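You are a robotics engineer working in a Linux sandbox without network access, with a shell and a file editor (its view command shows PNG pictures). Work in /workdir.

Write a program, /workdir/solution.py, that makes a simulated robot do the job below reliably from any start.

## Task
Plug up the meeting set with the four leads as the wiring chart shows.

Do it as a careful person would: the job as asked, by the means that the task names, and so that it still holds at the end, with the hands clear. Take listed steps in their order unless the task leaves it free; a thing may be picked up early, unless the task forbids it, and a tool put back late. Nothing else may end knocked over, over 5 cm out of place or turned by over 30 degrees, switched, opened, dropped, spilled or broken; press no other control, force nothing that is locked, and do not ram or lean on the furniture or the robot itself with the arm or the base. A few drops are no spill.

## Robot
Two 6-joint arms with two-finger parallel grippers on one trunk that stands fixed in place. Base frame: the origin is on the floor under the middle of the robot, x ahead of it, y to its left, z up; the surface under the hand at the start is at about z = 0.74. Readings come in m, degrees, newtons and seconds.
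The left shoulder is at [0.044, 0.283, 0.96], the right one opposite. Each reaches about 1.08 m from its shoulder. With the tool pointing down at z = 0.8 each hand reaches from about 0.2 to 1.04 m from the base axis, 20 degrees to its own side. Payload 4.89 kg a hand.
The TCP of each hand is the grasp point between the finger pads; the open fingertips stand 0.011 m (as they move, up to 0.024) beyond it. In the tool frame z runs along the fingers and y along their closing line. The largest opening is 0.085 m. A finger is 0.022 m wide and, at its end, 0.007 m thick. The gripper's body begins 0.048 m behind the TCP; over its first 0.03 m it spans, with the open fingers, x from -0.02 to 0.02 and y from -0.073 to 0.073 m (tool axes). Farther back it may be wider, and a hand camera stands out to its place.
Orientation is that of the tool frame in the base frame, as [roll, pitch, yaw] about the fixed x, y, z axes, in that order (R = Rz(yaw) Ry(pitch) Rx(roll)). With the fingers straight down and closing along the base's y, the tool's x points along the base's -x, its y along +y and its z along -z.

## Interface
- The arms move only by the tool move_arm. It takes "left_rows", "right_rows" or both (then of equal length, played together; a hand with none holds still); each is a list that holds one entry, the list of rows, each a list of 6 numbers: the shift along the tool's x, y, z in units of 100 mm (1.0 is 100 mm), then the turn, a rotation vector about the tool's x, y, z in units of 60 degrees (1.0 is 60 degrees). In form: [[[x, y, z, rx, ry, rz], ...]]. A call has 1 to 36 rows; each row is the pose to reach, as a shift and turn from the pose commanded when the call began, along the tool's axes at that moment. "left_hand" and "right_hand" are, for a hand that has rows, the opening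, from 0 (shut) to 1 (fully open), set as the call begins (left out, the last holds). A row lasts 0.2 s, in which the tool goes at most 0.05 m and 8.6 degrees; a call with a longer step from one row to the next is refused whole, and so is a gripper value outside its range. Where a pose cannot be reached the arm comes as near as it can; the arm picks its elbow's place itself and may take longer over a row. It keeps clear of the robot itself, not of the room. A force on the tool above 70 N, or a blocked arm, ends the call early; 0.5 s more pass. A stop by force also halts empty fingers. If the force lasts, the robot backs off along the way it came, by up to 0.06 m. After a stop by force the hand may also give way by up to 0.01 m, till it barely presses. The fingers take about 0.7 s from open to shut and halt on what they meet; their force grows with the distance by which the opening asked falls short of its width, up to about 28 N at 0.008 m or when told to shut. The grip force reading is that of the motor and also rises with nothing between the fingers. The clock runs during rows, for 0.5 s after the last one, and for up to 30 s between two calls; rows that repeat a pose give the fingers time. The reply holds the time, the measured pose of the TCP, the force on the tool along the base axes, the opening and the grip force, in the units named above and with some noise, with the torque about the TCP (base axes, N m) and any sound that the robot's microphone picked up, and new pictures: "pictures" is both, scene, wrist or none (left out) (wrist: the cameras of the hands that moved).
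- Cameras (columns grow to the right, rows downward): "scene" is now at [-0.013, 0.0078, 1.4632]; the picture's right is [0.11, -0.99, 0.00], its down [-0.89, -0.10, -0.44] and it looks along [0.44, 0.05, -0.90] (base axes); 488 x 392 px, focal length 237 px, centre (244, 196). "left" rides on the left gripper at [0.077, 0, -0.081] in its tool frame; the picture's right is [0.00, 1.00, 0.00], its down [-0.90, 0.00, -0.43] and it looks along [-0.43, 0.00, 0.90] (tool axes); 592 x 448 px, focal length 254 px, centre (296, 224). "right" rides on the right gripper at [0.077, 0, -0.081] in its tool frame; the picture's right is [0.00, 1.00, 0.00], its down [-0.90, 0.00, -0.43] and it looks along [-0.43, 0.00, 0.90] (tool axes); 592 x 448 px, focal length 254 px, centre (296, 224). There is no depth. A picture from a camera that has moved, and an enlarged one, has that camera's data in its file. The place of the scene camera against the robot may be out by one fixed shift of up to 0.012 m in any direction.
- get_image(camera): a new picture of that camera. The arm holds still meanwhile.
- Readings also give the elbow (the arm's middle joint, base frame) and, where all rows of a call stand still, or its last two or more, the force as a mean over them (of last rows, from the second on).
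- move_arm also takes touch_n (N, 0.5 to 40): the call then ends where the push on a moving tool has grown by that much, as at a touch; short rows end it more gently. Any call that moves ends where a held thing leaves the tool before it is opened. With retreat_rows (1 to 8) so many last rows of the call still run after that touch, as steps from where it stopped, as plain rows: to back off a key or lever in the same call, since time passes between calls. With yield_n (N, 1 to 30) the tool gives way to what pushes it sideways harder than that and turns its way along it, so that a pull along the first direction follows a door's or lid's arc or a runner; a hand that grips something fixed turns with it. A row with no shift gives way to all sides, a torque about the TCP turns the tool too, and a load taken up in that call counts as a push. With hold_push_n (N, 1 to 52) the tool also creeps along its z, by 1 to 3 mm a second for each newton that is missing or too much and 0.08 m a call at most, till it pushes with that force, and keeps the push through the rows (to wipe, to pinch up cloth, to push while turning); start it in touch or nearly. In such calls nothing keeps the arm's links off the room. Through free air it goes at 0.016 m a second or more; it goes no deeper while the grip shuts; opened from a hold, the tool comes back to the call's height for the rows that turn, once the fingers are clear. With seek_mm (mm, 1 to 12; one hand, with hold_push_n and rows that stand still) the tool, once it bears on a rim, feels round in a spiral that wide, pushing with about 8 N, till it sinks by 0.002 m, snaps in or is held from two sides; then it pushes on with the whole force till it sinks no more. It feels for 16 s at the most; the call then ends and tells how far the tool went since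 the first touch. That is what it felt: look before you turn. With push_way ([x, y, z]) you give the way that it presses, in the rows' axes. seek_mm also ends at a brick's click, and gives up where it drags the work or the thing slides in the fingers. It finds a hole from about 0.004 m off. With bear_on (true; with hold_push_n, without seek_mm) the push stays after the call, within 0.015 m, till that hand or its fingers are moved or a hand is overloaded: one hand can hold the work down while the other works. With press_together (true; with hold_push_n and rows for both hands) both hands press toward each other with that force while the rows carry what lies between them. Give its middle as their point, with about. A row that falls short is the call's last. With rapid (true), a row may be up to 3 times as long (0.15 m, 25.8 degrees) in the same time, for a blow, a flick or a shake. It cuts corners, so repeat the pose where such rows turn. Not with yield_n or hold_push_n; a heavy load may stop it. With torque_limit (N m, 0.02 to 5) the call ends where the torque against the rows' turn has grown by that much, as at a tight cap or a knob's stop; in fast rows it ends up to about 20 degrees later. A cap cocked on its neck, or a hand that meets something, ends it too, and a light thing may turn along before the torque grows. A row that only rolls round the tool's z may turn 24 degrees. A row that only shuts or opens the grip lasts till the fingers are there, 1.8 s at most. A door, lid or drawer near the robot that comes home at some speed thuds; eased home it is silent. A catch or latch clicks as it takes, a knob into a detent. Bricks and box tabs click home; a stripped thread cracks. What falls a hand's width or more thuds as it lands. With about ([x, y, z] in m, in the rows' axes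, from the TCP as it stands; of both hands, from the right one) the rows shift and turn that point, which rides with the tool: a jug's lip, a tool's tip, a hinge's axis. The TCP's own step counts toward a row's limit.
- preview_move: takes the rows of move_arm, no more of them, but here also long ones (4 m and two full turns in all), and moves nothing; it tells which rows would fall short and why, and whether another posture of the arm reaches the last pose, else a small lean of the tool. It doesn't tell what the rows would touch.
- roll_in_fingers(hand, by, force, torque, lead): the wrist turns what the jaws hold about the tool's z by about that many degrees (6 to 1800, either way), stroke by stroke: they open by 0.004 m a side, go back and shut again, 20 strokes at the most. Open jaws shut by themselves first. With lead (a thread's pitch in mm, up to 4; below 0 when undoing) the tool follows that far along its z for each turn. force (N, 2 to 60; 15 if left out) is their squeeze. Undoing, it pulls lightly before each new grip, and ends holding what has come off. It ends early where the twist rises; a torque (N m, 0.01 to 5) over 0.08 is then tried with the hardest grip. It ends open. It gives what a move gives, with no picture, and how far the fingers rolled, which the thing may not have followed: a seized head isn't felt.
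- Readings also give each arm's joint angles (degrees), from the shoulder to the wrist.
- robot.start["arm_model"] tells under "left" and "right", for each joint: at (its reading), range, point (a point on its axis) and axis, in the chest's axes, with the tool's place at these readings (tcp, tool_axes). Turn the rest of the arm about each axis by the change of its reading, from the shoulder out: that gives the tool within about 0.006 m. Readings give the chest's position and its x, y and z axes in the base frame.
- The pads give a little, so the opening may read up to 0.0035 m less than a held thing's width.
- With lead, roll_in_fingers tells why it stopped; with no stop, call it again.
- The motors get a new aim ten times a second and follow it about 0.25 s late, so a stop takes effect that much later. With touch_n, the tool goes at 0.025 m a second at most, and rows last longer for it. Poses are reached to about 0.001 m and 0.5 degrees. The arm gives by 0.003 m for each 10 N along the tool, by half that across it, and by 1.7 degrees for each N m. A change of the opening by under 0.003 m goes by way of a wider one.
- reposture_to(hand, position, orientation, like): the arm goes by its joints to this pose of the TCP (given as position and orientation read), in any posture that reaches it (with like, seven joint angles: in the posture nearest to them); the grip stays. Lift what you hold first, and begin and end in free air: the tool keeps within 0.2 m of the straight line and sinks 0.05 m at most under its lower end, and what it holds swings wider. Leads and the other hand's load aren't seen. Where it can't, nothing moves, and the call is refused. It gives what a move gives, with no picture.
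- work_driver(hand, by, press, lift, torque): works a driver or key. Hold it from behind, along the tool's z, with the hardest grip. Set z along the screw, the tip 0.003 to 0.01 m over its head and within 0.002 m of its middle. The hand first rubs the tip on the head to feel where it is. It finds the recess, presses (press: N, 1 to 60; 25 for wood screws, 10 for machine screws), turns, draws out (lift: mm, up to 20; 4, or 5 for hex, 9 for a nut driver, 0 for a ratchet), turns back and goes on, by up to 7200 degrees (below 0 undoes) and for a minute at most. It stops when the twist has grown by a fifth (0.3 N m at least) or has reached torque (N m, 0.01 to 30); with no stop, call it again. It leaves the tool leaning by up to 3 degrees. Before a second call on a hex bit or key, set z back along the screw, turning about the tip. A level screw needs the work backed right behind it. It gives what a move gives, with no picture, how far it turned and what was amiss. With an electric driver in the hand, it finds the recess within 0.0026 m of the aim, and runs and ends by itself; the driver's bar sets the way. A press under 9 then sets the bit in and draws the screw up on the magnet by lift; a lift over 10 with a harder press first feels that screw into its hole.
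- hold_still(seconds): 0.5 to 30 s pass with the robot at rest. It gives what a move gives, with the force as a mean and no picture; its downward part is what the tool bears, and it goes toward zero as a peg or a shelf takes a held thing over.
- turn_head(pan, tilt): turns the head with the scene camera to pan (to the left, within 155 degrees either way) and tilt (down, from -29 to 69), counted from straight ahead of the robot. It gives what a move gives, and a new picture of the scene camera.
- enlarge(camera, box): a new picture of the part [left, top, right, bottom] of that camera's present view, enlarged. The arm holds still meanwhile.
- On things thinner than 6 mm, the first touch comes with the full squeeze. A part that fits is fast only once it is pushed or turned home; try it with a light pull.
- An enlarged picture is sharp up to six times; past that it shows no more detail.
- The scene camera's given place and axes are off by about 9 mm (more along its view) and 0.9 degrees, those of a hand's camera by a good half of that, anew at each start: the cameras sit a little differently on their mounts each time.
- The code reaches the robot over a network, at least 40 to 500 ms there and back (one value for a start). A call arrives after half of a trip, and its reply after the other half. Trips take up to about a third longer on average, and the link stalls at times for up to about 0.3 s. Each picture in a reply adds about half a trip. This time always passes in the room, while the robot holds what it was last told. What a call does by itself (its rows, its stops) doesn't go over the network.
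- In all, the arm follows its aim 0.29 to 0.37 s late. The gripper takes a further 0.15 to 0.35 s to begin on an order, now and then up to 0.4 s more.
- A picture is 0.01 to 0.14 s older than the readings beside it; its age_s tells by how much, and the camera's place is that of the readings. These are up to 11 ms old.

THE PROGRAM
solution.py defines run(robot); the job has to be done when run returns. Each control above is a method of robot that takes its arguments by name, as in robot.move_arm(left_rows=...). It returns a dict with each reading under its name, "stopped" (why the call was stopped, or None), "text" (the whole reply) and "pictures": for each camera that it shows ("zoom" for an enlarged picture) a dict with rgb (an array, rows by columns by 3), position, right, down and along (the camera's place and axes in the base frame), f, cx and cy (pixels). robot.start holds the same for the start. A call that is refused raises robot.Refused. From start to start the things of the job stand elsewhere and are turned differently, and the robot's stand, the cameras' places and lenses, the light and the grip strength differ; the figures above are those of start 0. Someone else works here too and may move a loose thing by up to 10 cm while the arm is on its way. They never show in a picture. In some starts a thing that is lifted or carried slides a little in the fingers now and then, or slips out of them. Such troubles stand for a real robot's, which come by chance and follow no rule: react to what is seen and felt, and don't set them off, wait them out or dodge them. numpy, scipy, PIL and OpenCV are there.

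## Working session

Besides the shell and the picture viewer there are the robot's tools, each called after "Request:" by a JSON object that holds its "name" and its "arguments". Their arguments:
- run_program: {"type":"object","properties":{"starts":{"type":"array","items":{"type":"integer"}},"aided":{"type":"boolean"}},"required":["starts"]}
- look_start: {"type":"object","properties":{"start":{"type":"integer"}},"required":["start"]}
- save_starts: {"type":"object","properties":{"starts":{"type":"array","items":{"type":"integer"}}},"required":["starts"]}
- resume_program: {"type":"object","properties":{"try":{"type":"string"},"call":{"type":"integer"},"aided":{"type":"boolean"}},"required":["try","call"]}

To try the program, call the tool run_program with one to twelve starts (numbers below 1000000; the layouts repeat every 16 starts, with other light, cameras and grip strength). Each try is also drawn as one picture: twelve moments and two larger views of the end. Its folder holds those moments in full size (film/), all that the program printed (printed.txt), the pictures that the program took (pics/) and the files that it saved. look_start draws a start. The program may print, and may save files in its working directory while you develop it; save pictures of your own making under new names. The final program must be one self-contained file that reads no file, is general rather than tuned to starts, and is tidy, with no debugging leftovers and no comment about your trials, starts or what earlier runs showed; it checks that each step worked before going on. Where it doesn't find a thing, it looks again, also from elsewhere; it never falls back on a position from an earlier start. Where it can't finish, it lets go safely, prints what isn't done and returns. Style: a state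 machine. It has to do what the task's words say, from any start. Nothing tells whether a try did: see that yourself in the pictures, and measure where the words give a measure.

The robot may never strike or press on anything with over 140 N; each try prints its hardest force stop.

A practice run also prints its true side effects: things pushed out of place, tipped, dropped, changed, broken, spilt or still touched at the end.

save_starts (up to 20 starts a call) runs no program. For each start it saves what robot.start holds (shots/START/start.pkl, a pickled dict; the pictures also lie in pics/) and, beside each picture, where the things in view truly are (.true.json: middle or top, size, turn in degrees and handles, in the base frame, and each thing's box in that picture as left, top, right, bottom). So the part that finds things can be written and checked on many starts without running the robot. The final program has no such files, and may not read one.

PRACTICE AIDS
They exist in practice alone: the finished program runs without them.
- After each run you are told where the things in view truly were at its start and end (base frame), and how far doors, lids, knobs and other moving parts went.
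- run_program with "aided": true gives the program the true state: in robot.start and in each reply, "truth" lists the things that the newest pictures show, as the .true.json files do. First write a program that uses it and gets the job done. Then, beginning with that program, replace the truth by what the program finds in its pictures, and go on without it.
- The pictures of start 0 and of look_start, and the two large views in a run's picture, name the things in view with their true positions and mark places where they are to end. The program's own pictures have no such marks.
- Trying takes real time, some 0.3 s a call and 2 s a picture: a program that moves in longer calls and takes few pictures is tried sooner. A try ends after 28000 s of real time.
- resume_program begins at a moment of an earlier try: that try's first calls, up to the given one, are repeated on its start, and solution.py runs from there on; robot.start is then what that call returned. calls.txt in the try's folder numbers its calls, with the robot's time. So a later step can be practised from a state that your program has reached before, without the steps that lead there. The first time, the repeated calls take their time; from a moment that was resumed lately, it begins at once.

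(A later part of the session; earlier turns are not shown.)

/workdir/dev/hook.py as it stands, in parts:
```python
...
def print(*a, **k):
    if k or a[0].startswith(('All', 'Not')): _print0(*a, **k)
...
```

Request:
{"name": "run_program", "arguments": {"starts": [90,93,94,95,96,97,98,99,100,101,102,103]}}

```text
start 90: the program ran to its end; ended at 479 s after 199 calls; force stops 0; side effects: none; picture: runs/036_start90/film.png
truly, at the start (base frame, m): blue lead middle [0.453, -0.032, 0.743]; blue plug middle [0.553, 0.02, 0.746], turned -86.0 degrees; blue plug middle [0.559, -0.07, 0.746], turned -86.0 degrees; yellow lead middle [0.377, 0.062, 0.743]; yellow plug middle [0.448, 0.146, 0.745], turned -64.0 degrees; yellow plug middle [0.488, 0.065, 0.745], turned -64.0 degrees; red lead middle [0.322, -0.215, 0.741]; red plug middle [0.433, -0.209, 0.745], turned -111.0 degrees; red plug middle [0.401, -0.293, 0.745], turned -111.0 degrees; green lead middle [0.469, -0.267, 0.748]; green plug middle [0.529, -0.172, 0.746], turned -59.0 degrees; green plug middle [0.576, -0.249, 0.746], turned -59.0 degrees; blue mailer left inner wall middle [0.493, -0.551, 0.741], turned to 0.0 degrees (shut 90.0, open 0.0); grey travel mouse middle [0.66, -0.545, 0.751], turned -82.0 degrees; blue mailer left wall top middle [0.493, -0.585, 0.741], turned to 0.0 degrees (shut 90.0, open 0.0); blue mailer left outer wall middle [0.493, -0.62, 0.741], turned to -0.0 degrees (shut 90.0, open 0.0)
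truly, at the end (base frame, m): blue lead middle [0.496, 0.049, 0.757]; blue plug middle [0.586, 0.15, 0.772], turned -90.0 degrees; blue plug middle [0.587, -0.052, 0.772], turned -90.0 degrees; yellow lead middle [0.488, -0.028, 0.757]; yellow plug middle [0.584, 0.045, 0.772], turned -90.0 degrees; yellow plug middle [0.584, -0.101, 0.772], turned -90.0 degrees; red lead middle [0.486, -0.215, 0.759]; red plug middle [0.585, -0.149, 0.772], turned -90.0 degrees; red plug middle [0.585, -0.28, 0.772], turned -90.0 degrees; green lead middle [0.494, -0.296, 0.757]; green plug middle [0.585, -0.197, 0.772], turned -90.0 degrees; green plug middle [0.585, -0.392, 0.772], turned -90.0 degrees; blue mailer left front ear middle [0.404, -0.629, 0.741], turned to -0.0 degrees (shut 90.0, open 0.0); blue mailer front wall middle [0.403, -0.75, 0.741], turned to 0.0 degrees (shut 90.0, open 0.0); blue mailer right front ear middle [0.404, -0.871, 0.741], turned to -0.0 degrees (shut 90.0, open 0.0); blue mailer middle [0.493, -0.75, 0.741], turned -90.0 degrees
truly, parts that move: blue mailer left inner wall turns from 90 (shut) to 0 (open) degrees: 0 at the start, 0 to 0 on the way, 0 at the end; blue mailer left wall top turns from 90 (shut) to 0 (open) degrees: 0 at the start, 0 to 0 on the way, 0 at the end; blue mailer left outer wall turns from 90 (shut) to 0 (open) degrees: -0 at the start, -0 to -0 on the way, -0 at the end; blue mailer front wall turns from 90 (shut) to 0 (open) degrees: 0 at the start, 0 to 0 on the way, 0 at the end; blue mailer left front ear turns from 90 (shut) to 0 (open) degrees: -0 at the start, -0 to -0 on the way, -0 at the end; blue mailer right front ear turns from 90 (shut) to 0 (open) degrees: -0 at the start, -0 to -0 on the way,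 -0 at the end; blue mailer left back ear turns from 90 (shut) to 0 (open) degrees: 0 at the start, 0 to 0 on the way, 0 at the end
inspect: the plug cannot be taken as it lies
All eight plugs are home.

start 93: the program ran to its end; ended at 475 s after 193 calls; force stops 0; side effects: none; picture: runs/036_start93/film.png
truly, at the start (base frame, m): blue lead middle [0.381, 0.052, 0.743]; blue plug middle [0.485, 0.095, 0.746], turned -91.0 degrees; blue plug middle [0.483, 0.005, 0.746], turned -91.0 degrees; yellow lead middle [0.369, 0.208, 0.743]; yellow plug middle [0.468, 0.258, 0.745], turned -87.0 degrees; yellow plug middle [0.472, 0.168, 0.745], turned -87.0 degrees; red lead middle [0.309, -0.21, 0.743]; red plug middle [0.421, -0.213, 0.746], turned -113.0 degrees; red plug middle [0.382, -0.293, 0.745], turned -115.0 degrees; green lead middle [0.417, -0.147, 0.743]; green plug middle [0.494, -0.068, 0.746], turned -68.0 degrees; green plug middle [0.529, -0.15, 0.746], turned -69.0 degrees; grey travel mouse middle [0.61, -0.445, 0.751], turned -82.0 degrees; wiring chart middle [0.82, -0.096, 0.873], turned -92.0 degrees; blue mailer left inner wall middle [0.443, -0.451, 0.741], turned to 0.0 degrees (shut 90.0, open 0.0); blue mailer left lid wing middle [0.623, -0.54, 0.741], turned to 0.0 degrees (shut 90.0, open 0.0)
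truly, at the end (base frame, m): blue lead middle [0.445, 0.147, 0.76]; blue plug middle [0.536, 0.25, 0.772], turned -90.0 degrees; blue plug middle [0.536, 0.047, 0.772], turned -90.0 degrees; yellow lead middle [0.438, 0.072, 0.757]; yellow plug middle [0.534, -0.001, 0.772], turned -90.0 degrees; red lead middle [0.437, -0.114, 0.757]; red plug middle [0.534, -0.18, 0.772], turned -90.0 degrees; green lead middle [0.444, -0.194, 0.757]; green plug middle [0.534, -0.097, 0.772], turned -90.0 degrees; green plug middle [0.534, -0.293, 0.772], turned -90.0 degrees; blue mailer front wall middle [0.352, -0.65, 0.741], turned to 0.0 degrees (shut 90.0, open 0.0); blue mailer right front ear middle [0.353, -0.771, 0.741], turned to -0.0 degrees (shut 90.0, open 0.0); blue mailer middle [0.443, -0.65, 0.741], turned -90.0 degrees; blue mailer left front ear middle [0.353, -0.529, 0.741], turned to -0.0 degrees (shut 90.0, open 0.0); blue mailer right outer wall middle [0.443, -0.78, 0.741], turned to -0.0 degrees (shut 90.0, open 0.0); blue mailer right wall top middle [0.443, -0.815, 0.741], turned to 0.0 degrees (shut 90.0, open 0.0)
truly, parts that move: blue mailer left inner wall turns from 90 (shut) to 0 (open) degrees: 0 at the start, 0 to 0 on the way, 0 at the end; blue mailer left lid wing turns from 90 (shut) to 0 (open) degrees: 0 at the start, 0 to 0 on the way, 0 at the end; blue mailer front wall turns from 90 (shut) to 0 (open) degrees: 0 at the start, 0 to 0 on the way, 0 at the end; blue mailer left front ear turns from 90 (shut) to 0 (open) degrees: -0 at the start, -0 to -0 on the way, -0 at the end; blue mailer left outer wall turns from 90 (shut) to 0 (open) degrees: -0 at the start, -0 to -0 on the way, -0 at the end; blue mailer back wall turns from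 90 (shut) to 0 (open) degrees: -0 at the start, -0 to -0 on the way, -0 at the end; blue mailer left wall top turns from 90 (shut) to 0 (open) degrees: 0 at the start, 0 to 0 on the way, 0 at the end; blue mailer left back ear turns from 90 (shut) to 0 (open) degrees: 0 at the start, 0 to 0 on the way, 0 at the end
All eight plugs are home.

start 94: the program ran to its end; ended at 518 s after 250 calls; force stops 0; side effects: none; picture: runs/036_start94/film.png
truly, at the start (base frame, m): blue lead middle [0.403, 0.121, 0.744]; blue plug middle [0.508, 0.159, 0.746], turned -94.0 degrees; blue plug middle [0.503, 0.07, 0.746], turned -93.0 degrees; yellow lead middle [0.362, 0.169, 0.743]; yellow plug middle [0.468, 0.199, 0.745], turned -97.0 degrees; yellow plug middle [0.456, 0.11, 0.745], turned -99.0 degrees; red lead middle [0.403, -0.154, 0.743]; red plug middle [0.5, -0.09, 0.745], turned -89.0 degrees; red plug middle [0.502, -0.18, 0.745], turned -89.0 degrees; green lead middle [0.329, -0.042, 0.743]; green plug middle [0.433, -0.005, 0.746], turned -94.0 degrees; green plug middle [0.427, -0.094, 0.746], turned -94.0 degrees; grey travel mouse middle [0.61, -0.395, 0.751], turned -82.0 degrees; blue mailer left lid wing middle [0.623, -0.49, 0.741], turned to 0.0 degrees (shut 90.0, open 0.0); wiring chart middle [0.802, 0.042, 0.873], turned -98.0 degrees; blue mailer left back ear middle [0.532, -0.479, 0.741], turned to 0.0 degrees (shut 90.0, open 0.0)
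truly, at the end (base frame, m): blue lead middle [0.445, 0.198, 0.76]; blue plug middle [0.537, 0.3, 0.772], turned -90.0 degrees; blue plug middle [0.536, 0.097, 0.772], turned -90.0 degrees; yellow lead middle [0.438, 0.123, 0.757]; yellow plug middle [0.534, 0.195, 0.772], turned -90.0 degrees; yellow plug middle [0.534, 0.049, 0.772], turned -90.0 degrees; red lead middle [0.439, -0.079, 0.757]; red plug middle [0.534, 0.001, 0.772], turned -90.0 degrees; red plug middle [0.534, -0.13, 0.772], turned -90.0 degrees; green lead middle [0.444, -0.144, 0.761]; green plug middle [0.534, -0.047, 0.772], turned -90.0 degrees; green plug middle [0.534, -0.243, 0.772], turned -90.0 degrees; blue mailer right front ear middle [0.353, -0.721, 0.741], turned to -0.0 degrees (shut 90.0, open 0.0); blue mailer front wall middle [0.352, -0.6, 0.741], turned to 0.0 degrees (shut 90.0, open 0.0); blue mailer right outer wall middle [0.443, -0.73, 0.741], turned to -0.0 degrees (shut 90.0, open 0.0); blue mailer right wall top middle [0.443, -0.765, 0.741], turned to 0.0 degrees (shut 90.0, open 0.0)
truly, parts that move: blue mailer left lid wing turns from 90 (shut) to 0 (open) degrees: 0 at the start, 0 to 0 on the way, 0 at the end; blue mailer left back ear turns from 90 (shut) to 0 (open) degrees: 0 at the start, 0 to 0 on the way, 0 at the end; blue mailer front wall turns from 90 (shut) to 0 (open) degrees: 0 at the start, 0 to 0 on the way, 0 at the end; blue mailer left front ear turns from 90 (shut) to 0 (open) degrees: -0 at the start, -0 to -0 on the way, -0 at the end; blue mailer back wall turns from 90 (shut) to 0 (open) degrees: -0 at the start, -0 to -0 on the way, -0 at the end; blue mailer left outer wall turns from 90 (shut) to 0 (open) degrees: -0 at the start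, -0 to -0 on the way, -0 at the end; blue mailer left inner wall turns from 90 (shut) to 0 (open) degrees: 0 at the start, 0 to 0 on the way, 0 at the end; blue mailer right back ear turns from 90 (shut) to 0 (open) degrees: 0 at the start, 0 to 0 on the way, 0 at the end
All eight plugs are home.

start 95: the program ran to its end; ended at 753 s after 406 calls; force stops 0; side effects: none; picture: runs/036_start95/film.png
truly, at the start (base frame, m): blue lead middle [0.35, -0.006, 0.743]; blue plug middle [0.453, 0.038, 0.746], turned -90.0 degrees; blue plug middle [0.452, -0.052, 0.746], turned -90.0 degrees; yellow lead middle [0.286, 0.175, 0.743]; yellow plug middle [0.395, 0.162, 0.745], turned -121.0 degrees; yellow plug middle [0.349, 0.084, 0.745], turned -121.0 degrees; red lead middle [0.271, -0.343, 0.743]; red plug middle [0.368, -0.29, 0.745], turned -86.0 degrees; red plug middle [0.375, -0.38, 0.745], turned -86.0 degrees; green lead middle [0.319, -0.147, 0.743]; green plug middle [0.429, -0.147, 0.746], turned -114.0 degrees; green plug middle [0.393, -0.23, 0.746], turned -114.0 degrees; grey travel mouse middle [0.56, -0.545, 0.751], turned -82.0 degrees; wiring chart middle [0.765, -0.064, 0.873], turned -97.0 degrees; blue mailer left inner wall middle [0.393, -0.551, 0.741], turned to 0.0 degrees (shut 90.0, open 0.0); blue mailer left back ear middle [0.482, -0.629, 0.741], turned to 0.0 degrees (shut 90.0, open 0.0)
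truly, at the end (base frame, m): blue lead middle [0.396, 0.048, 0.757]; blue plug middle [0.486, 0.15, 0.772], turned -90.0 degrees; blue plug middle [0.486, -0.053, 0.772], turned -90.0 degrees; yellow lead middle [0.388, -0.027, 0.757]; yellow plug middle [0.484, 0.045, 0.772], turned -90.0 degrees; yellow plug middle [0.484, -0.1, 0.772], turned -91.0 degrees; red lead middle [0.387, -0.215, 0.756]; red plug middle [0.484, -0.149, 0.772], turned -89.0 degrees; red plug middle [0.485, -0.28, 0.771], turned -90.0 degrees; green lead middle [0.394, -0.296, 0.76]; green plug middle [0.485, -0.197, 0.772], turned -90.0 degrees; green plug middle [0.485, -0.393, 0.772], turned -90.0 degrees; blue mailer front wall middle [0.303, -0.75, 0.741], turned to 0.0 degrees (shut 90.0, open 0.0); blue mailer left front ear middle [0.304, -0.629, 0.741], turned to -0.0 degrees (shut 90.0, open 0.0); blue mailer middle [0.393, -0.75, 0.741], turned -90.0 degrees; blue mailer left outer wall middle [0.393, -0.62, 0.741], turned to -0.0 degrees (shut 90.0, open 0.0)
truly, parts that move: blue mailer left inner wall turns from 90 (shut) to 0 (open) degrees: 0 at the start, 0 to 0 on the way, 0 at the end; blue mailer left back ear turns from 90 (shut) to 0 (open) degrees: 0 at the start, 0 to 0 on the way, 0 at the end; blue mailer front wall turns from 90 (shut) to 0 (open) degrees: 0 at the start, 0 to 0 on the way, 0 at the end; blue mailer left front ear turns from 90 (shut) to 0 (open) degrees: -0 at the start, -0 to -0 on the way, -0 at the end; blue mailer left outer wall turns from 90 (shut) to 0 (open) degrees: -0 at the start, -0 to -0 on the way, -0 at the end; blue mailer right front ear turns from 90 (shut) to 0 (open) degrees: -0 at the start, -0 to -0 on the way, -0 at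 the end; blue mailer left wall top turns from 90 (shut) to 0 (open) degrees: 0 at the start, 0 to 0 on the way, 0 at the end; blue mailer left lid wing turns from 90 (shut) to 0 (open) degrees: 0 at the start, 0 to 0 on the way, 0 at the end
carry: stopped in row 11 (right hand): the held thing left the tool; the commanded pose is now the measured one
inspect: another lead is in the fingers' way
inspect: another lead is in the fingers' way
All eight plugs are home.

start 96: the program ran to its end; ended at 510 s after 255 calls; force stops 0; side effects: none; picture: runs/036_start96/film.png
truly, at the start (base frame, m): blue lead middle [0.317, 0.065, 0.743]; blue plug middle [0.415, 0.101, 0.746], turned -85.0 degrees; blue plug middle [0.423, 0.011, 0.746], turned -85.0 degrees; yellow lead middle [0.237, 0.23, 0.743]; yellow plug middle [0.335, 0.28, 0.745], turned -87.0 degrees; yellow plug middle [0.34, 0.19, 0.745], turned -87.0 degrees; red lead middle [0.275, -0.165, 0.743]; red plug middle [0.385, -0.177, 0.745], turned -120.0 degrees; red plug middle [0.34, -0.255, 0.745], turned -120.0 degrees; green lead middle [0.236, -0.083, 0.745]; green plug middle [0.302, 0.006, 0.746], turned -60.0 degrees; green plug middle [0.347, -0.072, 0.746], turned -61.0 degrees; wiring chart middle [0.683, 0.0, 0.873], turned -103.0 degrees; grey travel mouse middle [0.51, -0.395, 0.751], turned -82.0 degrees
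truly, at the end (base frame, m): blue lead middle [0.346, 0.204, 0.756]; blue plug middle [0.436, 0.299, 0.771], turned -88.0 degrees; blue plug middle [0.436, 0.097, 0.772], turned -90.0 degrees; yellow lead middle [0.339, 0.121, 0.756]; yellow plug middle [0.434, 0.195, 0.773], turned -90.0 degrees; yellow plug middle [0.434, 0.049, 0.772], turned -90.0 degrees; red lead middle [0.337, -0.066, 0.757]; red plug middle [0.434, 0.001, 0.772], turned -90.0 degrees; red plug middle [0.434, -0.13, 0.772], turned -90.0 degrees; green lead middle [0.344, -0.143, 0.756]; green plug middle [0.434, -0.047, 0.772], turned -89.0 degrees; green plug middle [0.434, -0.243, 0.772], turned -90.0 degrees; blue mailer right front ear middle [0.253, -0.721, 0.741], turned to -0.0 degrees (shut 90.0, open 0.0); blue mailer right outer wall middle [0.343, -0.73, 0.741], turned to -0.0 degrees (shut 90.0, open 0.0); blue mailer front wall middle [0.252, -0.6, 0.741], turned to 0.0 degrees (shut 90.0, open 0.0); blue mailer right wall top middle [0.343, -0.765, 0.741], turned to 0.0 degrees (shut 90.0, open 0.0)
truly, parts that move: blue mailer front wall turns from 90 (shut) to 0 (open) degrees: 0 at the start, 0 to 0 on the way, 0 at the end; blue mailer right back ear turns from 90 (shut) to 0 (open) degrees: 0 at the start, 0 to 0 on the way, 0 at the end; blue mailer back wall turns from 90 (shut) to 0 (open) degrees: -0 at the start, -0 to -0 on the way, -0 at the end; blue mailer right front ear turns from 90 (shut) to 0 (open) degrees: -0 at the start, -0 to -0 on the way, -0 at the end; blue mailer right outer wall turns from 90 (shut) to 0 (open) degrees: -0 at the start, -0 to -0 on the way, -0 at the end; blue mailer right inner wall turns from 90 (shut) to 0 (open) degrees: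 0 at the start, 0 to 0 on the way, 0 at the end; blue mailer left inner wall turns from 90 (shut) to 0 (open) degrees: 0 at the start, 0 to 0 on the way, 0 at the end; blue mailer left wall top turns from 90 (shut) to 0 (open) degrees: 0 at the start, 0 to 0 on the way, 0 at the end
grasp: stopped in row 4 (left hand): the held thing left the tool; the commanded pose is now the measured one
All eight plugs are home.

start 97: the program ran to its end; ended at 453 s after 235 calls; force stops 0; side effects: none; picture: runs/036_start97/film.png
truly, at the start (base frame, m): blue lead middle [0.352, -0.047, 0.743]; blue plug middle [0.46, -0.019, 0.746], turned -99.0 degrees; blue plug middle [0.446, -0.108, 0.746], turned -99.0 degrees; yellow lead middle [0.319, 0.107, 0.743]; yellow plug middle [0.411, 0.167, 0.745], turned -81.0 degrees; yellow plug middle [0.426, 0.078, 0.745], turned -81.0 degrees; red lead middle [0.367, -0.311, 0.743]; red plug middle [0.467, -0.263, 0.745], turned -88.0 degrees; red plug middle [0.47, -0.353, 0.745], turned -88.0 degrees; green lead middle [0.27, -0.073, 0.744]; green plug middle [0.377, -0.044, 0.746], turned -99.0 degrees; green plug middle [0.363, -0.134, 0.746], turned -99.0 degrees; grey travel mouse middle [0.56, -0.545, 0.751], turned -82.0 degrees; wiring chart middle [0.741, -0.209, 0.873], turned -84.0 degrees; blue mailer left inner wall middle [0.393, -0.551, 0.741], turned to 0.0 degrees (shut 90.0, open 0.0); blue mailer left back ear middle [0.482, -0.629, 0.741], turned to 0.0 degrees (shut 90.0, open 0.0)
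truly, at the end (base frame, m): blue lead middle [0.395, 0.049, 0.76]; blue plug middle [0.487, 0.15, 0.772], turned -90.0 degrees; blue plug middle [0.486, -0.053, 0.772], turned -90.0 degrees; yellow lead middle [0.388, -0.028, 0.757]; yellow plug middle [0.484, 0.045, 0.772], turned -90.0 degrees; yellow plug middle [0.484, -0.101, 0.772], turned -90.0 degrees; red lead middle [0.387, -0.214, 0.758]; red plug middle [0.484, -0.149, 0.772], turned -90.0 degrees; red plug middle [0.484, -0.28, 0.772], turned -90.0 degrees; green lead middle [0.394, -0.295, 0.76]; green plug middle [0.484, -0.197, 0.772], turned -89.0 degrees; green plug middle [0.484, -0.393, 0.772], turned -90.0 degrees; blue mailer front wall middle [0.302, -0.75, 0.741], turned to 0.0 degrees (shut 90.0, open 0.0); blue mailer left front ear middle [0.303, -0.629, 0.741], turned to -0.0 degrees (shut 90.0, open 0.0); blue mailer middle [0.393, -0.75, 0.741], turned -90.0 degrees; blue mailer left outer wall middle [0.393, -0.62, 0.741], turned to -0.0 degrees (shut 90.0, open 0.0)
truly, parts that move: blue mailer left inner wall turns from 90 (shut) to 0 (open) degrees: 0 at the start, 0 to 0 on the way, 0 at the end; blue mailer left back ear turns from 90 (shut) to 0 (open) degrees: 0 at the start, 0 to 0 on the way, 0 at the end; blue mailer left outer wall turns from 90 (shut) to 0 (open) degrees: -0 at the start, -0 to -0 on the way, -0 at the end; blue mailer left wall top turns from 90 (shut) to 0 (open) degrees: 0 at the start, 0 to 0 on the way, 0 at the end; blue mailer front wall turns from 90 (shut) to 0 (open) degrees: 0 at the start, 0 to 0 on the way, 0 at the end; blue mailer left lid wing turns from 90 (shut) to 0 (open) degrees: 0 at the start, 0 to 0 on the way, 0 at the end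; blue mailer left front ear turns from 90 (shut) to 0 (open) degrees: -0 at the start, -0 to -0 on the way, -0 at the end
All eight plugs are home.

start 98: the program ran to its end; ended at 472 s after 223 calls; force stops 0; side effects: none; picture: runs/036_start98/film.png
truly, at the start (base frame, m): blue lead middle [0.466, -0.026, 0.743]; blue plug middle [0.568, 0.015, 0.746], turned -89.0 degrees; blue plug middle [0.57, -0.075, 0.746], turned -89.0 degrees; yellow lead middle [0.462, 0.18, 0.743]; yellow plug middle [0.571, 0.194, 0.745], turned -106.0 degrees; yellow plug middle [0.546, 0.108, 0.745], turned -106.0 degrees; red lead middle [0.383, -0.287, 0.743]; red plug middle [0.48, -0.233, 0.745], turned -84.0 degrees; red plug middle [0.489, -0.322, 0.745], turned -84.0 degrees; green lead middle [0.391, -0.17, 0.743]; green plug middle [0.468, -0.09, 0.746], turned -68.0 degrees; green plug middle [0.502, -0.173, 0.746], turned -68.0 degrees; grey travel mouse middle [0.66, -0.495, 0.751], turned -82.0 degrees; blue mailer left inner wall middle [0.493, -0.501, 0.741], turned to 0.0 degrees (shut 90.0, open 0.0); blue mailer left wall top middle [0.493, -0.535, 0.741], turned to 0.0 degrees (shut 90.0, open 0.0); blue mailer left back ear middle [0.582, -0.579, 0.741], turned to 0.0 degrees (shut 90.0, open 0.0)
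truly, at the end (base frame, m): blue lead middle [0.495, 0.101, 0.758]; blue plug middle [0.586, 0.2, 0.772], turned -90.0 degrees; blue plug middle [0.587, -0.003, 0.772], turned -90.0 degrees; yellow lead middle [0.488, 0.021, 0.756]; yellow plug middle [0.584, 0.095, 0.772], turned -90.0 degrees; yellow plug middle [0.584, -0.051, 0.772], turned -90.0 degrees; red lead middle [0.487, -0.164, 0.757]; red plug middle [0.584, -0.099, 0.772], turned -90.0 degrees; red plug middle [0.585, -0.23, 0.772], turned -90.0 degrees; green lead middle [0.494, -0.244, 0.761]; green plug middle [0.585, -0.147, 0.772], turned -90.0 degrees; green plug middle [0.585, -0.343, 0.772], turned -90.0 degrees; blue mailer front wall middle [0.403, -0.7, 0.741], turned to 0.0 degrees (shut 90.0, open 0.0); blue mailer left front ear middle [0.404, -0.579, 0.741], turned to -0.0 degrees (shut 90.0, open 0.0); blue mailer right front ear middle [0.404, -0.821, 0.741], turned to -0.0 degrees (shut 90.0, open 0.0); blue mailer middle [0.493, -0.7, 0.741], turned -90.0 degrees
truly, parts that move: blue mailer left inner wall turns from 90 (shut) to 0 (open) degrees: 0 at the start, 0 to 0 on the way, 0 at the end; blue mailer left wall top turns from 90 (shut) to 0 (open) degrees: 0 at the start, 0 to 0 on the way, 0 at the end; blue mailer left back ear turns from 90 (shut) to 0 (open) degrees: 0 at the start, 0 to 0 on the way, 0 at the end; blue mailer front wall turns from 90 (shut) to 0 (open) degrees: 0 at the start, 0 to 0 on the way, 0 at the end; blue mailer left front ear turns from 90 (shut) to 0 (open) degrees: -0 at the start, -0 to -0 on the way, -0 at the end; blue mailer left outer wall turns from 90 (shut) to 0 (open) degrees: -0 at the start, -0 to -0 on the way, -0 at the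 end; blue mailer right front ear turns from 90 (shut) to 0 (open) degrees: -0 at the start, -0 to -0 on the way, -0 at the end
All eight plugs are home.

start 99: the program ran to its end; ended at 456 s after 212 calls; force stops 0; side effects: none; picture: runs/036_start99/film.png
truly, at the start (base frame, m): blue lead middle [0.462, 0.025, 0.743]; blue plug middle [0.554, 0.089, 0.746], turned -79.0 degrees; blue plug middle [0.572, 0.001, 0.746], turned -79.0 degrees; yellow lead middle [0.45, 0.201, 0.743]; yellow plug middle [0.555, 0.235, 0.745], turned -96.0 degrees; yellow plug middle [0.546, 0.145, 0.745], turned -96.0 degrees; red lead middle [0.454, -0.262, 0.743]; red plug middle [0.564, -0.253, 0.745], turned -109.0 degrees; red plug middle [0.535, -0.338, 0.745], turned -109.0 degrees; green lead middle [0.46, -0.119, 0.743]; green plug middle [0.561, -0.074, 0.746], turned -90.0 degrees; green plug middle [0.562, -0.164, 0.746], turned -90.0 degrees; blue mailer left inner wall middle [0.543, -0.451, 0.741], turned to 0.0 degrees (shut 90.0, open 0.0); wiring chart middle [0.884, 0.066, 0.873], turned -100.0 degrees; blue mailer left wall top middle [0.543, -0.485, 0.741], turned to 0.0 degrees (shut 90.0, open 0.0); grey travel mouse middle [0.71, -0.445, 0.751], turned -82.0 degrees
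truly, at the end (base frame, m): blue lead middle [0.546, 0.146, 0.756]; blue plug middle [0.637, 0.25, 0.772], turned -90.0 degrees; blue plug middle [0.637, 0.047, 0.772], turned -90.0 degrees; yellow lead middle [0.538, 0.072, 0.757]; yellow plug middle [0.634, -0.001, 0.772], turned -90.0 degrees; red lead middle [0.537, -0.114, 0.757]; red plug middle [0.634, -0.18, 0.772], turned -90.0 degrees; green lead middle [0.544, -0.195, 0.755]; green plug middle [0.634, -0.097, 0.772], turned -89.0 degrees; green plug middle [0.634, -0.293, 0.771], turned -90.0 degrees; blue mailer front wall middle [0.452, -0.65, 0.741], turned to 0.0 degrees (shut 90.0, open 0.0); blue mailer right front ear middle [0.453, -0.771, 0.741], turned to -0.0 degrees (shut 90.0, open 0.0); blue mailer left front ear middle [0.453, -0.529, 0.741], turned to -0.0 degrees (shut 90.0, open 0.0); blue mailer middle [0.543, -0.65, 0.741], turned -90.0 degrees; blue mailer right outer wall middle [0.543, -0.78, 0.741], turned to -0.0 degrees (shut 90.0, open 0.0); blue mailer right wall top middle [0.543, -0.815, 0.741], turned to 0.0 degrees (shut 90.0, open 0.0)
truly, parts that move: blue mailer left inner wall turns from 90 (shut) to 0 (open) degrees: 0 at the start, 0 to 0 on the way, 0 at the end; blue mailer left wall top turns from 90 (shut) to 0 (open) degrees: 0 at the start, 0 to 0 on the way, 0 at the end; blue mailer front wall turns from 90 (shut) to 0 (open) degrees: 0 at the start, 0 to 0 on the way, 0 at the end; blue mailer right front ear turns from 90 (shut) to 0 (open) degrees: -0 at the start, -0 to -0 on the way, -0 at the end; blue mailer left front ear turns from 90 (shut) to 0 (open) degrees: -0 at the start, -0 to -0 on the way, -0 at the end; blue mailer left outer wall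 turns from 90 (shut) to 0 (open) degrees: -0 at the start, -0 to -0 on the way, -0 at the end; blue mailer left back ear turns from 90 (shut) to 0 (open) degrees: 0 at the start, 0 to 0 on the way, 0 at the end; blue mailer left lid wing turns from 90 (shut) to 0 (open) degrees: 0 at the start, 0 to 0 on the way, 0 at the end
All eight plugs are home.

start 100: the program ran to its end; ended at 584 s after 307 calls; force stops 0; side effects: none; picture: runs/036_start100/film.png
truly, at the start (base frame, m): blue lead middle [0.415, 0.112, 0.743]; blue plug middle [0.524, 0.145, 0.746], turned -97.0 degrees; blue plug middle [0.51, 0.056, 0.746], turned -94.0 degrees; yellow lead middle [0.358, 0.124, 0.744]; yellow plug middle [0.442, 0.193, 0.745], turned -78.0 degrees; yellow plug middle [0.47, 0.105, 0.746], turned -75.0 degrees; red lead middle [0.364, -0.091, 0.743]; red plug middle [0.467, -0.048, 0.745], turned -92.0 degrees; red plug middle [0.464, -0.138, 0.745], turned -91.0 degrees; green lead middle [0.348, -0.034, 0.744]; green plug middle [0.454, -0.002, 0.746], turned -97.0 degrees; green plug middle [0.442, -0.092, 0.746], turned -97.0 degrees; wiring chart middle [0.786, 0.067, 0.873], turned -85.0 degrees; grey travel mouse middle [0.61, -0.395, 0.751], turned -82.0 degrees; blue mailer left lid wing middle [0.623, -0.49, 0.741], turned to 0.0 degrees (shut 90.0, open 0.0); blue mailer left back ear middle [0.532, -0.479, 0.741], turned to 0.0 degrees (shut 90.0, open 0.0)
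truly, at the end (base frame, m): blue lead middle [0.445, 0.198, 0.76]; blue plug middle [0.537, 0.3, 0.772], turned -90.0 degrees; blue plug middle [0.537, 0.097, 0.772], turned -90.0 degrees; yellow lead middle [0.438, 0.121, 0.757]; yellow plug middle [0.534, 0.195, 0.772], turned -90.0 degrees; yellow plug middle [0.535, 0.049, 0.772], turned -90.0 degrees; red lead middle [0.437, -0.066, 0.757]; red plug middle [0.534, 0.001, 0.772], turned -90.0 degrees; red plug middle [0.535, -0.13, 0.772], turned -90.0 degrees; green lead middle [0.443, -0.144, 0.76]; green plug middle [0.534, -0.047, 0.772], turned -89.0 degrees; green plug middle [0.534, -0.243, 0.772], turned -90.0 degrees; blue mailer right front ear middle [0.353, -0.721, 0.741], turned to -0.0 degrees (shut 90.0, open 0.0); blue mailer front wall middle [0.352, -0.6, 0.741], turned to 0.0 degrees (shut 90.0, open 0.0); blue mailer right outer wall middle [0.443, -0.73, 0.741], turned to -0.0 degrees (shut 90.0, open 0.0); blue mailer right wall top middle [0.443, -0.765, 0.741], turned to 0.0 degrees (shut 90.0, open 0.0)
truly, parts that move: blue mailer left lid wing turns from 90 (shut) to 0 (open) degrees: 0 at the start, 0 to 0 on the way, 0 at the end; blue mailer left back ear turns from 90 (shut) to 0 (open) degrees: 0 at the start, 0 to 0 on the way, 0 at the end; blue mailer front wall turns from 90 (shut) to 0 (open) degrees: 0 at the start, 0 to 0 on the way, 0 at the end; blue mailer right outer wall turns from 90 (shut) to 0 (open) degrees: -0 at the start, -0 to -0 on the way, -0 at the end; blue mailer left front ear turns from 90 (shut) to 0 (open) degrees: -0 at the start, -0 to -0 on the way, -0 at the end; blue mailer right back ear turns from 90 (shut) to 0 (open) degrees: 0 at the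 start, 0 to 0 on the way, 0 at the end; blue mailer back wall turns from 90 (shut) to 0 (open) degrees: -0 at the start, -0 to -0 on the way, -0 at the end; blue mailer left inner wall turns from 90 (shut) to 0 (open) degrees: 0 at the start, 0 to 0 on the way, 0 at the end
grasp: something is under a finger
inspect: another lead is in the fingers' way
All eight plugs are home.

start 101: the program ran to its end; ended at 456 s after 229 calls; force stops 0; side effects: none; picture: runs/036_start101/film.png
truly, at the start (base frame, m): blue lead middle [0.449, 0.209, 0.743]; blue plug middle [0.559, 0.229, 0.746], turned -103.0 degrees; blue plug middle [0.538, 0.141, 0.746], turned -103.0 degrees; yellow lead middle [0.407, 0.288, 0.744]; yellow plug middle [0.517, 0.293, 0.745], turned -111.0 degrees; yellow plug middle [0.484, 0.209, 0.746], turned -111.0 degrees; red lead middle [0.419, -0.281, 0.743]; red plug middle [0.495, -0.201, 0.745], turned -67.0 degrees; red plug middle [0.53, -0.283, 0.745], turned -67.0 degrees; green lead middle [0.466, 0.0, 0.743]; green plug middle [0.575, 0.017, 0.746], turned -105.0 degrees; green plug middle [0.552, -0.07, 0.746], turned -105.0 degrees; wiring chart middle [0.871, -0.07, 0.873], turned -82.0 degrees; grey travel mouse middle [0.66, -0.395, 0.751], turned -82.0 degrees; blue mailer left inner wall middle [0.493, -0.401, 0.741], turned to 0.0 degrees (shut 90.0, open 0.0); blue mailer left wall top middle [0.493, -0.435, 0.741], turned to 0.0 degrees (shut 90.0, open 0.0)
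truly, at the end (base frame, m): blue lead middle [0.496, 0.198, 0.757]; blue plug middle [0.586, 0.3, 0.772], turned -90.0 degrees; blue plug middle [0.586, 0.097, 0.772], turned -90.0 degrees; yellow lead middle [0.488, 0.122, 0.757]; yellow plug middle [0.584, 0.195, 0.772], turned -90.0 degrees; yellow plug middle [0.584, 0.049, 0.772], turned -90.0 degrees; red lead middle [0.487, -0.065, 0.757]; red plug middle [0.584, 0.001, 0.772], turned -90.0 degrees; red plug middle [0.585, -0.13, 0.772], turned -90.0 degrees; green lead middle [0.493, -0.145, 0.76]; green plug middle [0.584, -0.047, 0.772], turned -89.0 degrees; green plug middle [0.585, -0.243, 0.772], turned -90.0 degrees; blue mailer right front ear middle [0.404, -0.721, 0.741], turned to -0.0 degrees (shut 90.0, open 0.0); blue mailer front wall middle [0.402, -0.6, 0.741], turned to 0.0 degrees (shut 90.0, open 0.0); blue mailer right outer wall middle [0.493, -0.73, 0.741], turned to -0.0 degrees (shut 90.0, open 0.0); blue mailer middle [0.493, -0.6, 0.741], turned -90.0 degrees
truly, parts that move: blue mailer left inner wall turns from 90 (shut) to 0 (open) degrees: 0 at the start, 0 to 0 on the way, 0 at the end; blue mailer left wall top turns from 90 (shut) to 0 (open) degrees: 0 at the start, 0 to 0 on the way, 0 at the end; blue mailer front wall turns from 90 (shut) to 0 (open) degrees: 0 at the start, 0 to 0 on the way, 0 at the end; blue mailer right outer wall turns from 90 (shut) to 0 (open) degrees: -0 at the start, -0 to -0 on the way, -0 at the end; blue mailer left front ear turns from 90 (shut) to 0 (open) degrees: -0 at the start, -0 to -0 on the way, -0 at the end; blue mailer left outer wall turns from 90 (shut) to 0 (open) degrees: -0 at the start, -0 to -0 on the way, -0 at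 the end; blue mailer left back ear turns from 90 (shut) to 0 (open) degrees: 0 at the start, 0 to 0 on the way, 0 at the end; blue mailer right front ear turns from 90 (shut) to 0 (open) degrees: -0 at the start, -0 to -0 on the way, -0 at the end
All eight plugs are home.

start 102: the program ran to its end; ended at 425 s after 212 calls; force stops 0; side effects: none; picture: runs/036_start102/film.png
truly, at the start (base frame, m): blue lead middle [0.351, 0.03, 0.743]; blue plug middle [0.42, 0.118, 0.746], turned -62.0 degrees; blue plug middle [0.463, 0.039, 0.746], turned -63.0 degrees; yellow lead middle [0.366, 0.301, 0.742]; yellow plug middle [0.473, 0.275, 0.745], turned -128.0 degrees; yellow plug middle [0.419, 0.203, 0.745], turned -127.0 degrees; red lead middle [0.409, -0.221, 0.743]; red plug middle [0.519, -0.204, 0.745], turned -105.0 degrees; red plug middle [0.496, -0.291, 0.745], turned -105.0 degrees; green lead middle [0.366, -0.082, 0.743]; green plug middle [0.473, -0.078, 0.746], turned -111.0 degrees; green plug middle [0.449, -0.151, 0.746], turned -108.0 degrees; wiring chart middle [0.831, 0.009, 0.873], turned -97.0 degrees; grey travel mouse middle [0.61, -0.445, 0.751], turned -82.0 degrees; blue mailer left inner wall middle [0.443, -0.451, 0.741], turned to 0.0 degrees (shut 90.0, open 0.0); blue mailer left wall top middle [0.443, -0.485, 0.741], turned to 0.0 degrees (shut 90.0, open 0.0)
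truly, at the end (base frame, m): blue lead middle [0.445, 0.147, 0.761]; blue plug middle [0.536, 0.25, 0.772], turned -90.0 degrees; blue plug middle [0.536, 0.047, 0.772], turned -90.0 degrees; yellow lead middle [0.438, 0.072, 0.757]; yellow plug middle [0.534, 0.145, 0.773], turned -90.0 degrees; yellow plug middle [0.534, -0.001, 0.772], turned -90.0 degrees; red lead middle [0.437, -0.115, 0.757]; red plug middle [0.534, -0.049, 0.772], turned -90.0 degrees; red plug middle [0.534, -0.18, 0.772], turned -90.0 degrees; green lead middle [0.444, -0.194, 0.756]; green plug middle [0.534, -0.097, 0.772], turned -90.0 degrees; green plug middle [0.534, -0.293, 0.772], turned -90.0 degrees; blue mailer front wall middle [0.352, -0.65, 0.741], turned to 0.0 degrees (shut 90.0, open 0.0); blue mailer right front ear middle [0.353, -0.771, 0.741], turned to -0.0 degrees (shut 90.0, open 0.0); blue mailer middle [0.443, -0.65, 0.741], turned -90.0 degrees; blue mailer left front ear middle [0.353, -0.529, 0.741], turned to -0.0 degrees (shut 90.0, open 0.0)
truly, parts that move: blue mailer left inner wall turns from 90 (shut) to 0 (open) degrees: 0 at the start, 0 to 0 on the way, 0 at the end; blue mailer left wall top turns from 90 (shut) to 0 (open) degrees: 0 at the start, 0 to 0 on the way, 0 at the end; blue mailer front wall turns from 90 (shut) to 0 (open) degrees: 0 at the start, 0 to 0 on the way, 0 at the end; blue mailer right front ear turns from 90 (shut) to 0 (open) degrees: -0 at the start, -0 to -0 on the way, -0 at the end; blue mailer left front ear turns from 90 (shut) to 0 (open) degrees: -0 at the start, -0 to -0 on the way, -0 at the end; blue mailer left outer wall turns from 90 (shut) to 0 (open) degrees: -0 at the start, -0 to -0 on the way, -0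 at the end; blue mailer back wall turns from 90 (shut) to 0 (open) degrees: -0 at the start, -0 to -0 on the way, -0 at the end; blue mailer left back ear turns from 90 (shut) to 0 (open) degrees: 0 at the start, 0 to 0 on the way, 0 at the end
All eight plugs are home.

start 103: the program ran to its end; ended at 461 s after 244 calls; force stops 0; side effects: none; picture: runs/036_start103/film.png
truly, at the start (base frame, m): blue lead middle [0.464, 0.006, 0.743]; blue plug middle [0.563, 0.06, 0.746], turned -85.0 degrees; blue plug middle [0.57, -0.03, 0.746], turned -85.0 degrees; yellow lead middle [0.427, 0.232, 0.743]; yellow plug middle [0.528, 0.275, 0.745], turned -90.0 degrees; yellow plug middle [0.528, 0.185, 0.745], turned -90.0 degrees; red lead middle [0.43, -0.319, 0.743]; red plug middle [0.52, -0.254, 0.745], turned -78.0 degrees; red plug middle [0.538, -0.342, 0.745], turned -78.0 degrees; green lead middle [0.448, -0.129, 0.743]; green plug middle [0.547, -0.078, 0.746], turned -87.0 degrees; green plug middle [0.552, -0.168, 0.746], turned -87.0 degrees; grey travel mouse middle [0.66, -0.445, 0.751], turned -82.0 degrees; blue mailer left inner wall middle [0.493, -0.451, 0.741], turned to 0.0 degrees (shut 90.0, open 0.0); blue mailer left wall top middle [0.493, -0.485, 0.741], turned to 0.0 degrees (shut 90.0, open 0.0); wiring chart middle [0.85, -0.027, 0.873], turned -93.0 degrees
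truly, at the end (base frame, m): blue lead middle [0.496, 0.148, 0.756]; blue plug middle [0.587, 0.25, 0.772], turned -90.0 degrees; blue plug middle [0.587, 0.047, 0.772], turned -90.0 degrees; yellow lead middle [0.488, 0.072, 0.757]; yellow plug middle [0.584, -0.001, 0.772], turned -90.0 degrees; red lead middle [0.487, -0.115, 0.757]; red plug middle [0.584, -0.18, 0.772], turned -90.0 degrees; green lead middle [0.494, -0.194, 0.757]; green plug middle [0.584, -0.097, 0.772], turned -90.0 degrees; green plug middle [0.584, -0.293, 0.772], turned -90.0 degrees; blue mailer front wall middle [0.402, -0.65, 0.741], turned to 0.0 degrees (shut 90.0, open 0.0); blue mailer right front ear middle [0.403, -0.771, 0.741], turned to -0.0 degrees (shut 90.0, open 0.0); blue mailer left front ear middle [0.403, -0.529, 0.741], turned to -0.0 degrees (shut 90.0, open 0.0); blue mailer middle [0.493, -0.65, 0.741], turned -90.0 degrees; blue mailer right outer wall middle [0.493, -0.78, 0.741], turned to -0.0 degrees (shut 90.0, open 0.0); blue mailer right wall top middle [0.493, -0.815, 0.741], turned to 0.0 degrees (shut 90.0, open 0.0)
truly, parts that move: blue mailer left inner wall turns from 90 (shut) to 0 (open) degrees: 0 at the start, 0 to 0 on the way, 0 at the end; blue mailer left wall top turns from 90 (shut) to 0 (open) degrees: 0 at the start, 0 to 0 on the way, 0 at the end; blue mailer front wall turns from 90 (shut) to 0 (open) degrees: 0 at the start, 0 to 0 on the way, 0 at the end; blue mailer left front ear turns from 90 (shut) to 0 (open) degrees: -0 at the start, -0 to -0 on the way, -0 at the end; blue mailer right outer wall turns from 90 (shut) to 0 (open) degrees: -0 at the start, -0 to -0 on the way, -0 at the end; blue mailer left outer wall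 turns from 90 (shut) to 0 (open) degrees: -0 at the start, -0 to -0 on the way, -0 at the end; blue mailer left back ear turns from 90 (shut) to 0 (open) degrees: 0 at the start, 0 to 0 on the way, 0 at the end; blue mailer left lid wing turns from 90 (shut) to 0 (open) degrees: 0 at the start, 0 to 0 on the way, 0 at the end
All eight plugs are home.
```

```bash
cd /workdir && for d in runs/036_*; do echo "== $d: $(cat $d/printed.txt | tr '\n' '|')"; done; ls runs/036_start93 runs/036_start93/film; ls runs/036_start93/pics | tail -14; grep -il -E "thud|heard" runs/036_*/calls.txt; head -3 runs/036_start95/calls.txt | cut -c1-200; cat src/[a-g]_*.py | diff - solution.py | head -5
```

```text
== runs/036_start100: grasp: something is under a finger|inspect: another lead is in the fingers' way|All eight plugs are home.|
== runs/036_start101: All eight plugs are home.|
== runs/036_start102: All eight plugs are home.|
== runs/036_start103: All eight plugs are home.|
== runs/036_start90: inspect: the plug cannot be taken as it lies|All eight plugs are home.|
== runs/036_start93: All eight plugs are home.|
== runs/036_start94: All eight plugs are home.|
== runs/036_start95: carry: stopped in row 11 (right hand): the held thing left the tool; the commanded pose is now the measured one|inspect: another lead is in the fingers' way|inspect: another lead is in the fingers' way|All eight plugs are home.|
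== runs/036_start96: grasp: stopped in row 4 (left hand): the held thing left the tool; the commanded pose is now the measured one|All eight plugs are home.|
== runs/036_start97: All eight plugs are home.|
== runs/036_start98: All eight plugs are home.|
== runs/036_start99: All eight plugs are home.|
runs/036_start93:
calls.txt
film
film.png
pics
printed.txt
solution.py

runs/036_start93/film:
00_0s.png
01_24s.png
02_57s.png
03_89s.png
04_117s.png
05_144s.png
06_185s.png
07_222s.png
08_280s.png
09_332s.png
10_420s.png
11_475s.png
221_zoom.json
221_zoom.png
222_zoom.json
222_zoom.png
223_zoom.json
223_zoom.png
224_zoom.json
224_zoom.png
225_zoom.json
225_zoom.png
227_zoom.json
227_zoom.png
228_zoom.json
228_zoom.png
1 4.6 s move_arm
2 5.9 s turn_head
3 6.1 s enlarge
```

View /workdir/runs/036_start93/film.png

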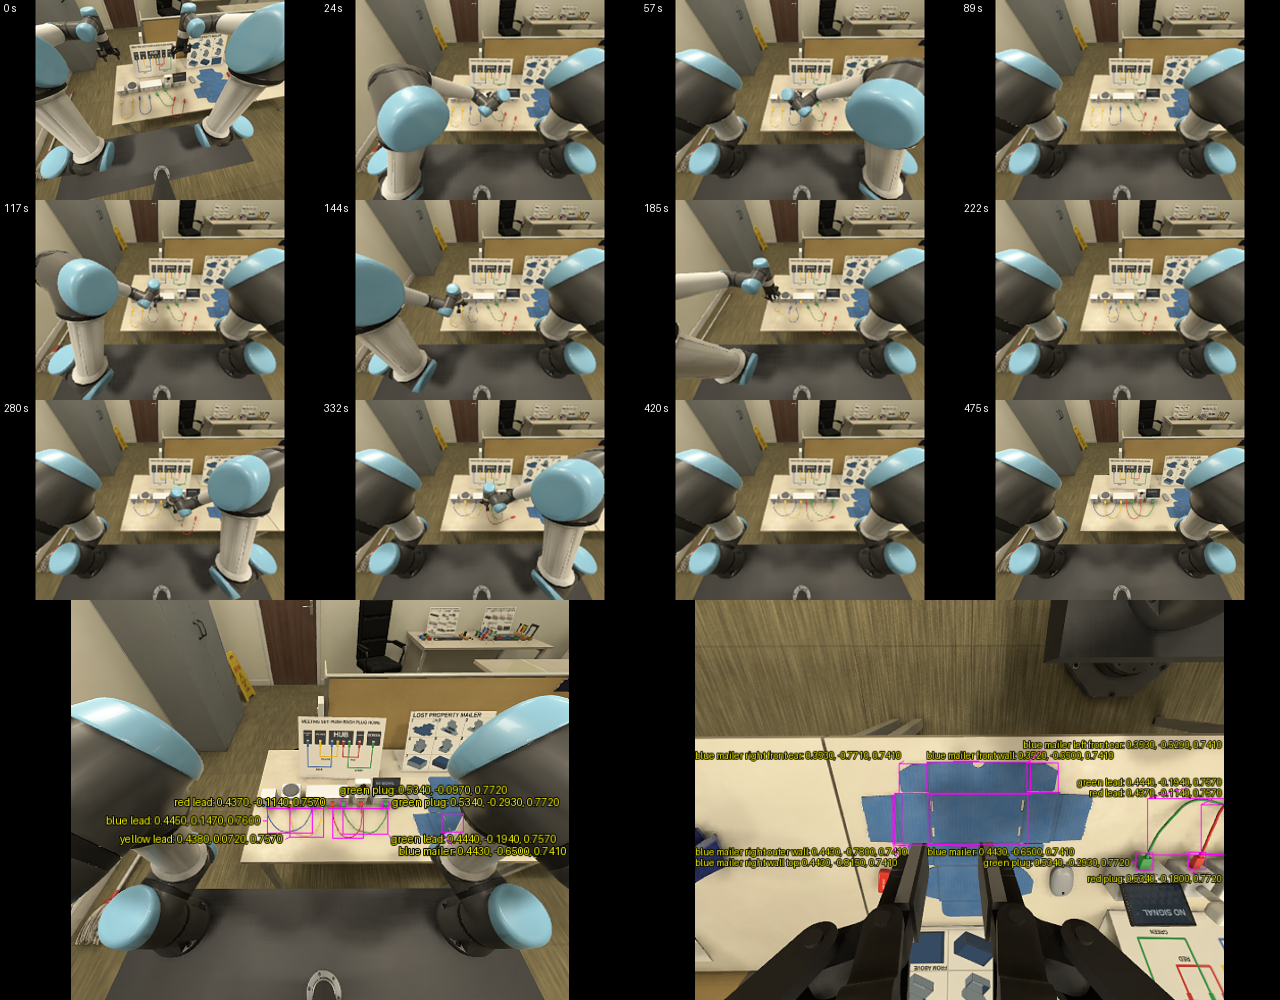

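```bash
cd /workdir && python3 - <<'E'
import glob, cv2, numpy as np
rows=[]
for s in (93,99,103,95,96):
    fs=sorted(glob.glob(f'runs/036_start{s}/pics/*.png'), key=lambda p:int(p.split('/')[-1].split('_')[0]))
    print(s,[f.split('/')[-1] for f in fs[-9:]])
E
tail -14 runs/036_start93/calls.txt; grep -n "def verify\|def check\|def survey\|def review\|class State\|class Step" solution.py
```

```text
93 ['211_zoom.png', '220_zoom.png', '221_zoom.png', '222_zoom.png', '223_zoom.png', '224_zoom.png', '225_zoom.png', '227_zoom.png', '228_zoom.png']
99 ['231_zoom.png', '240_zoom.png', '241_zoom.png', '242_zoom.png', '243_zoom.png', '244_zoom.png', '245_zoom.png', '246_zoom.png', '247_zoom.png']
103 ['266_zoom.png', '273_zoom.png', '274_zoom.png', '275_zoom.png', '276_zoom.png', '278_zoom.png', '279_zoom.png', '280_zoom.png', '281_zoom.png']
95 ['438_zoom.png', '445_zoom.png', '446_zoom.png', '447_zoom.png', '448_zoom.png', '449_zoom.png', '450_zoom.png', '451_zoom.png', '452_zoom.png']
96 ['278_zoom.png', '286_zoom.png', '287_zoom.png', '288_zoom.png', '289_zoom.png', '290_zoom.png', '291_zoom.png', '292_zoom.png', '293_zoom.png']
180 448.3 s move_arm
181 450.9 s move_arm
182 452.7 s move_arm
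183 457.9 s move_arm
184 462.4 s move_arm
185 462.9 s enlarge
186 463.9 s enlarge
187 465.0 s enlarge
188 466.1 s enlarge
189 467.1 s enlarge
190 468.0 s enlarge
191 469.1 s enlarge
192 470.0 s enlarge
193 475.1 s move_arm
1359:class State(Enum):
1507:    def check_socket(self, socket):
1581:    def survey(self):
```

```bash
cd /workdir && python3 - <<'E'
import glob, cv2, numpy as np
rows=[]
for s in (93,99,103,95,96):
    fs=sorted(glob.glob(f'runs/036_start{s}/pics/*.png'), key=lambda p:int(p.split('/')[-1].split('_')[0]))
    ims=[cv2.resize(cv2.imread(f),(220,176),interpolation=cv2.INTER_AREA) for f in fs[-8:]]
    r=np.hstack(ims); cv2.putText(r,str(s),(4,20),cv2.FONT_HERSHEY_SIMPLEX,0.7,(255,0,255),2)
    rows.append(r)
cv2.imwrite('dev/end_036_closeups.png',np.vstack(rows))
E
```

```text
(no output)
```

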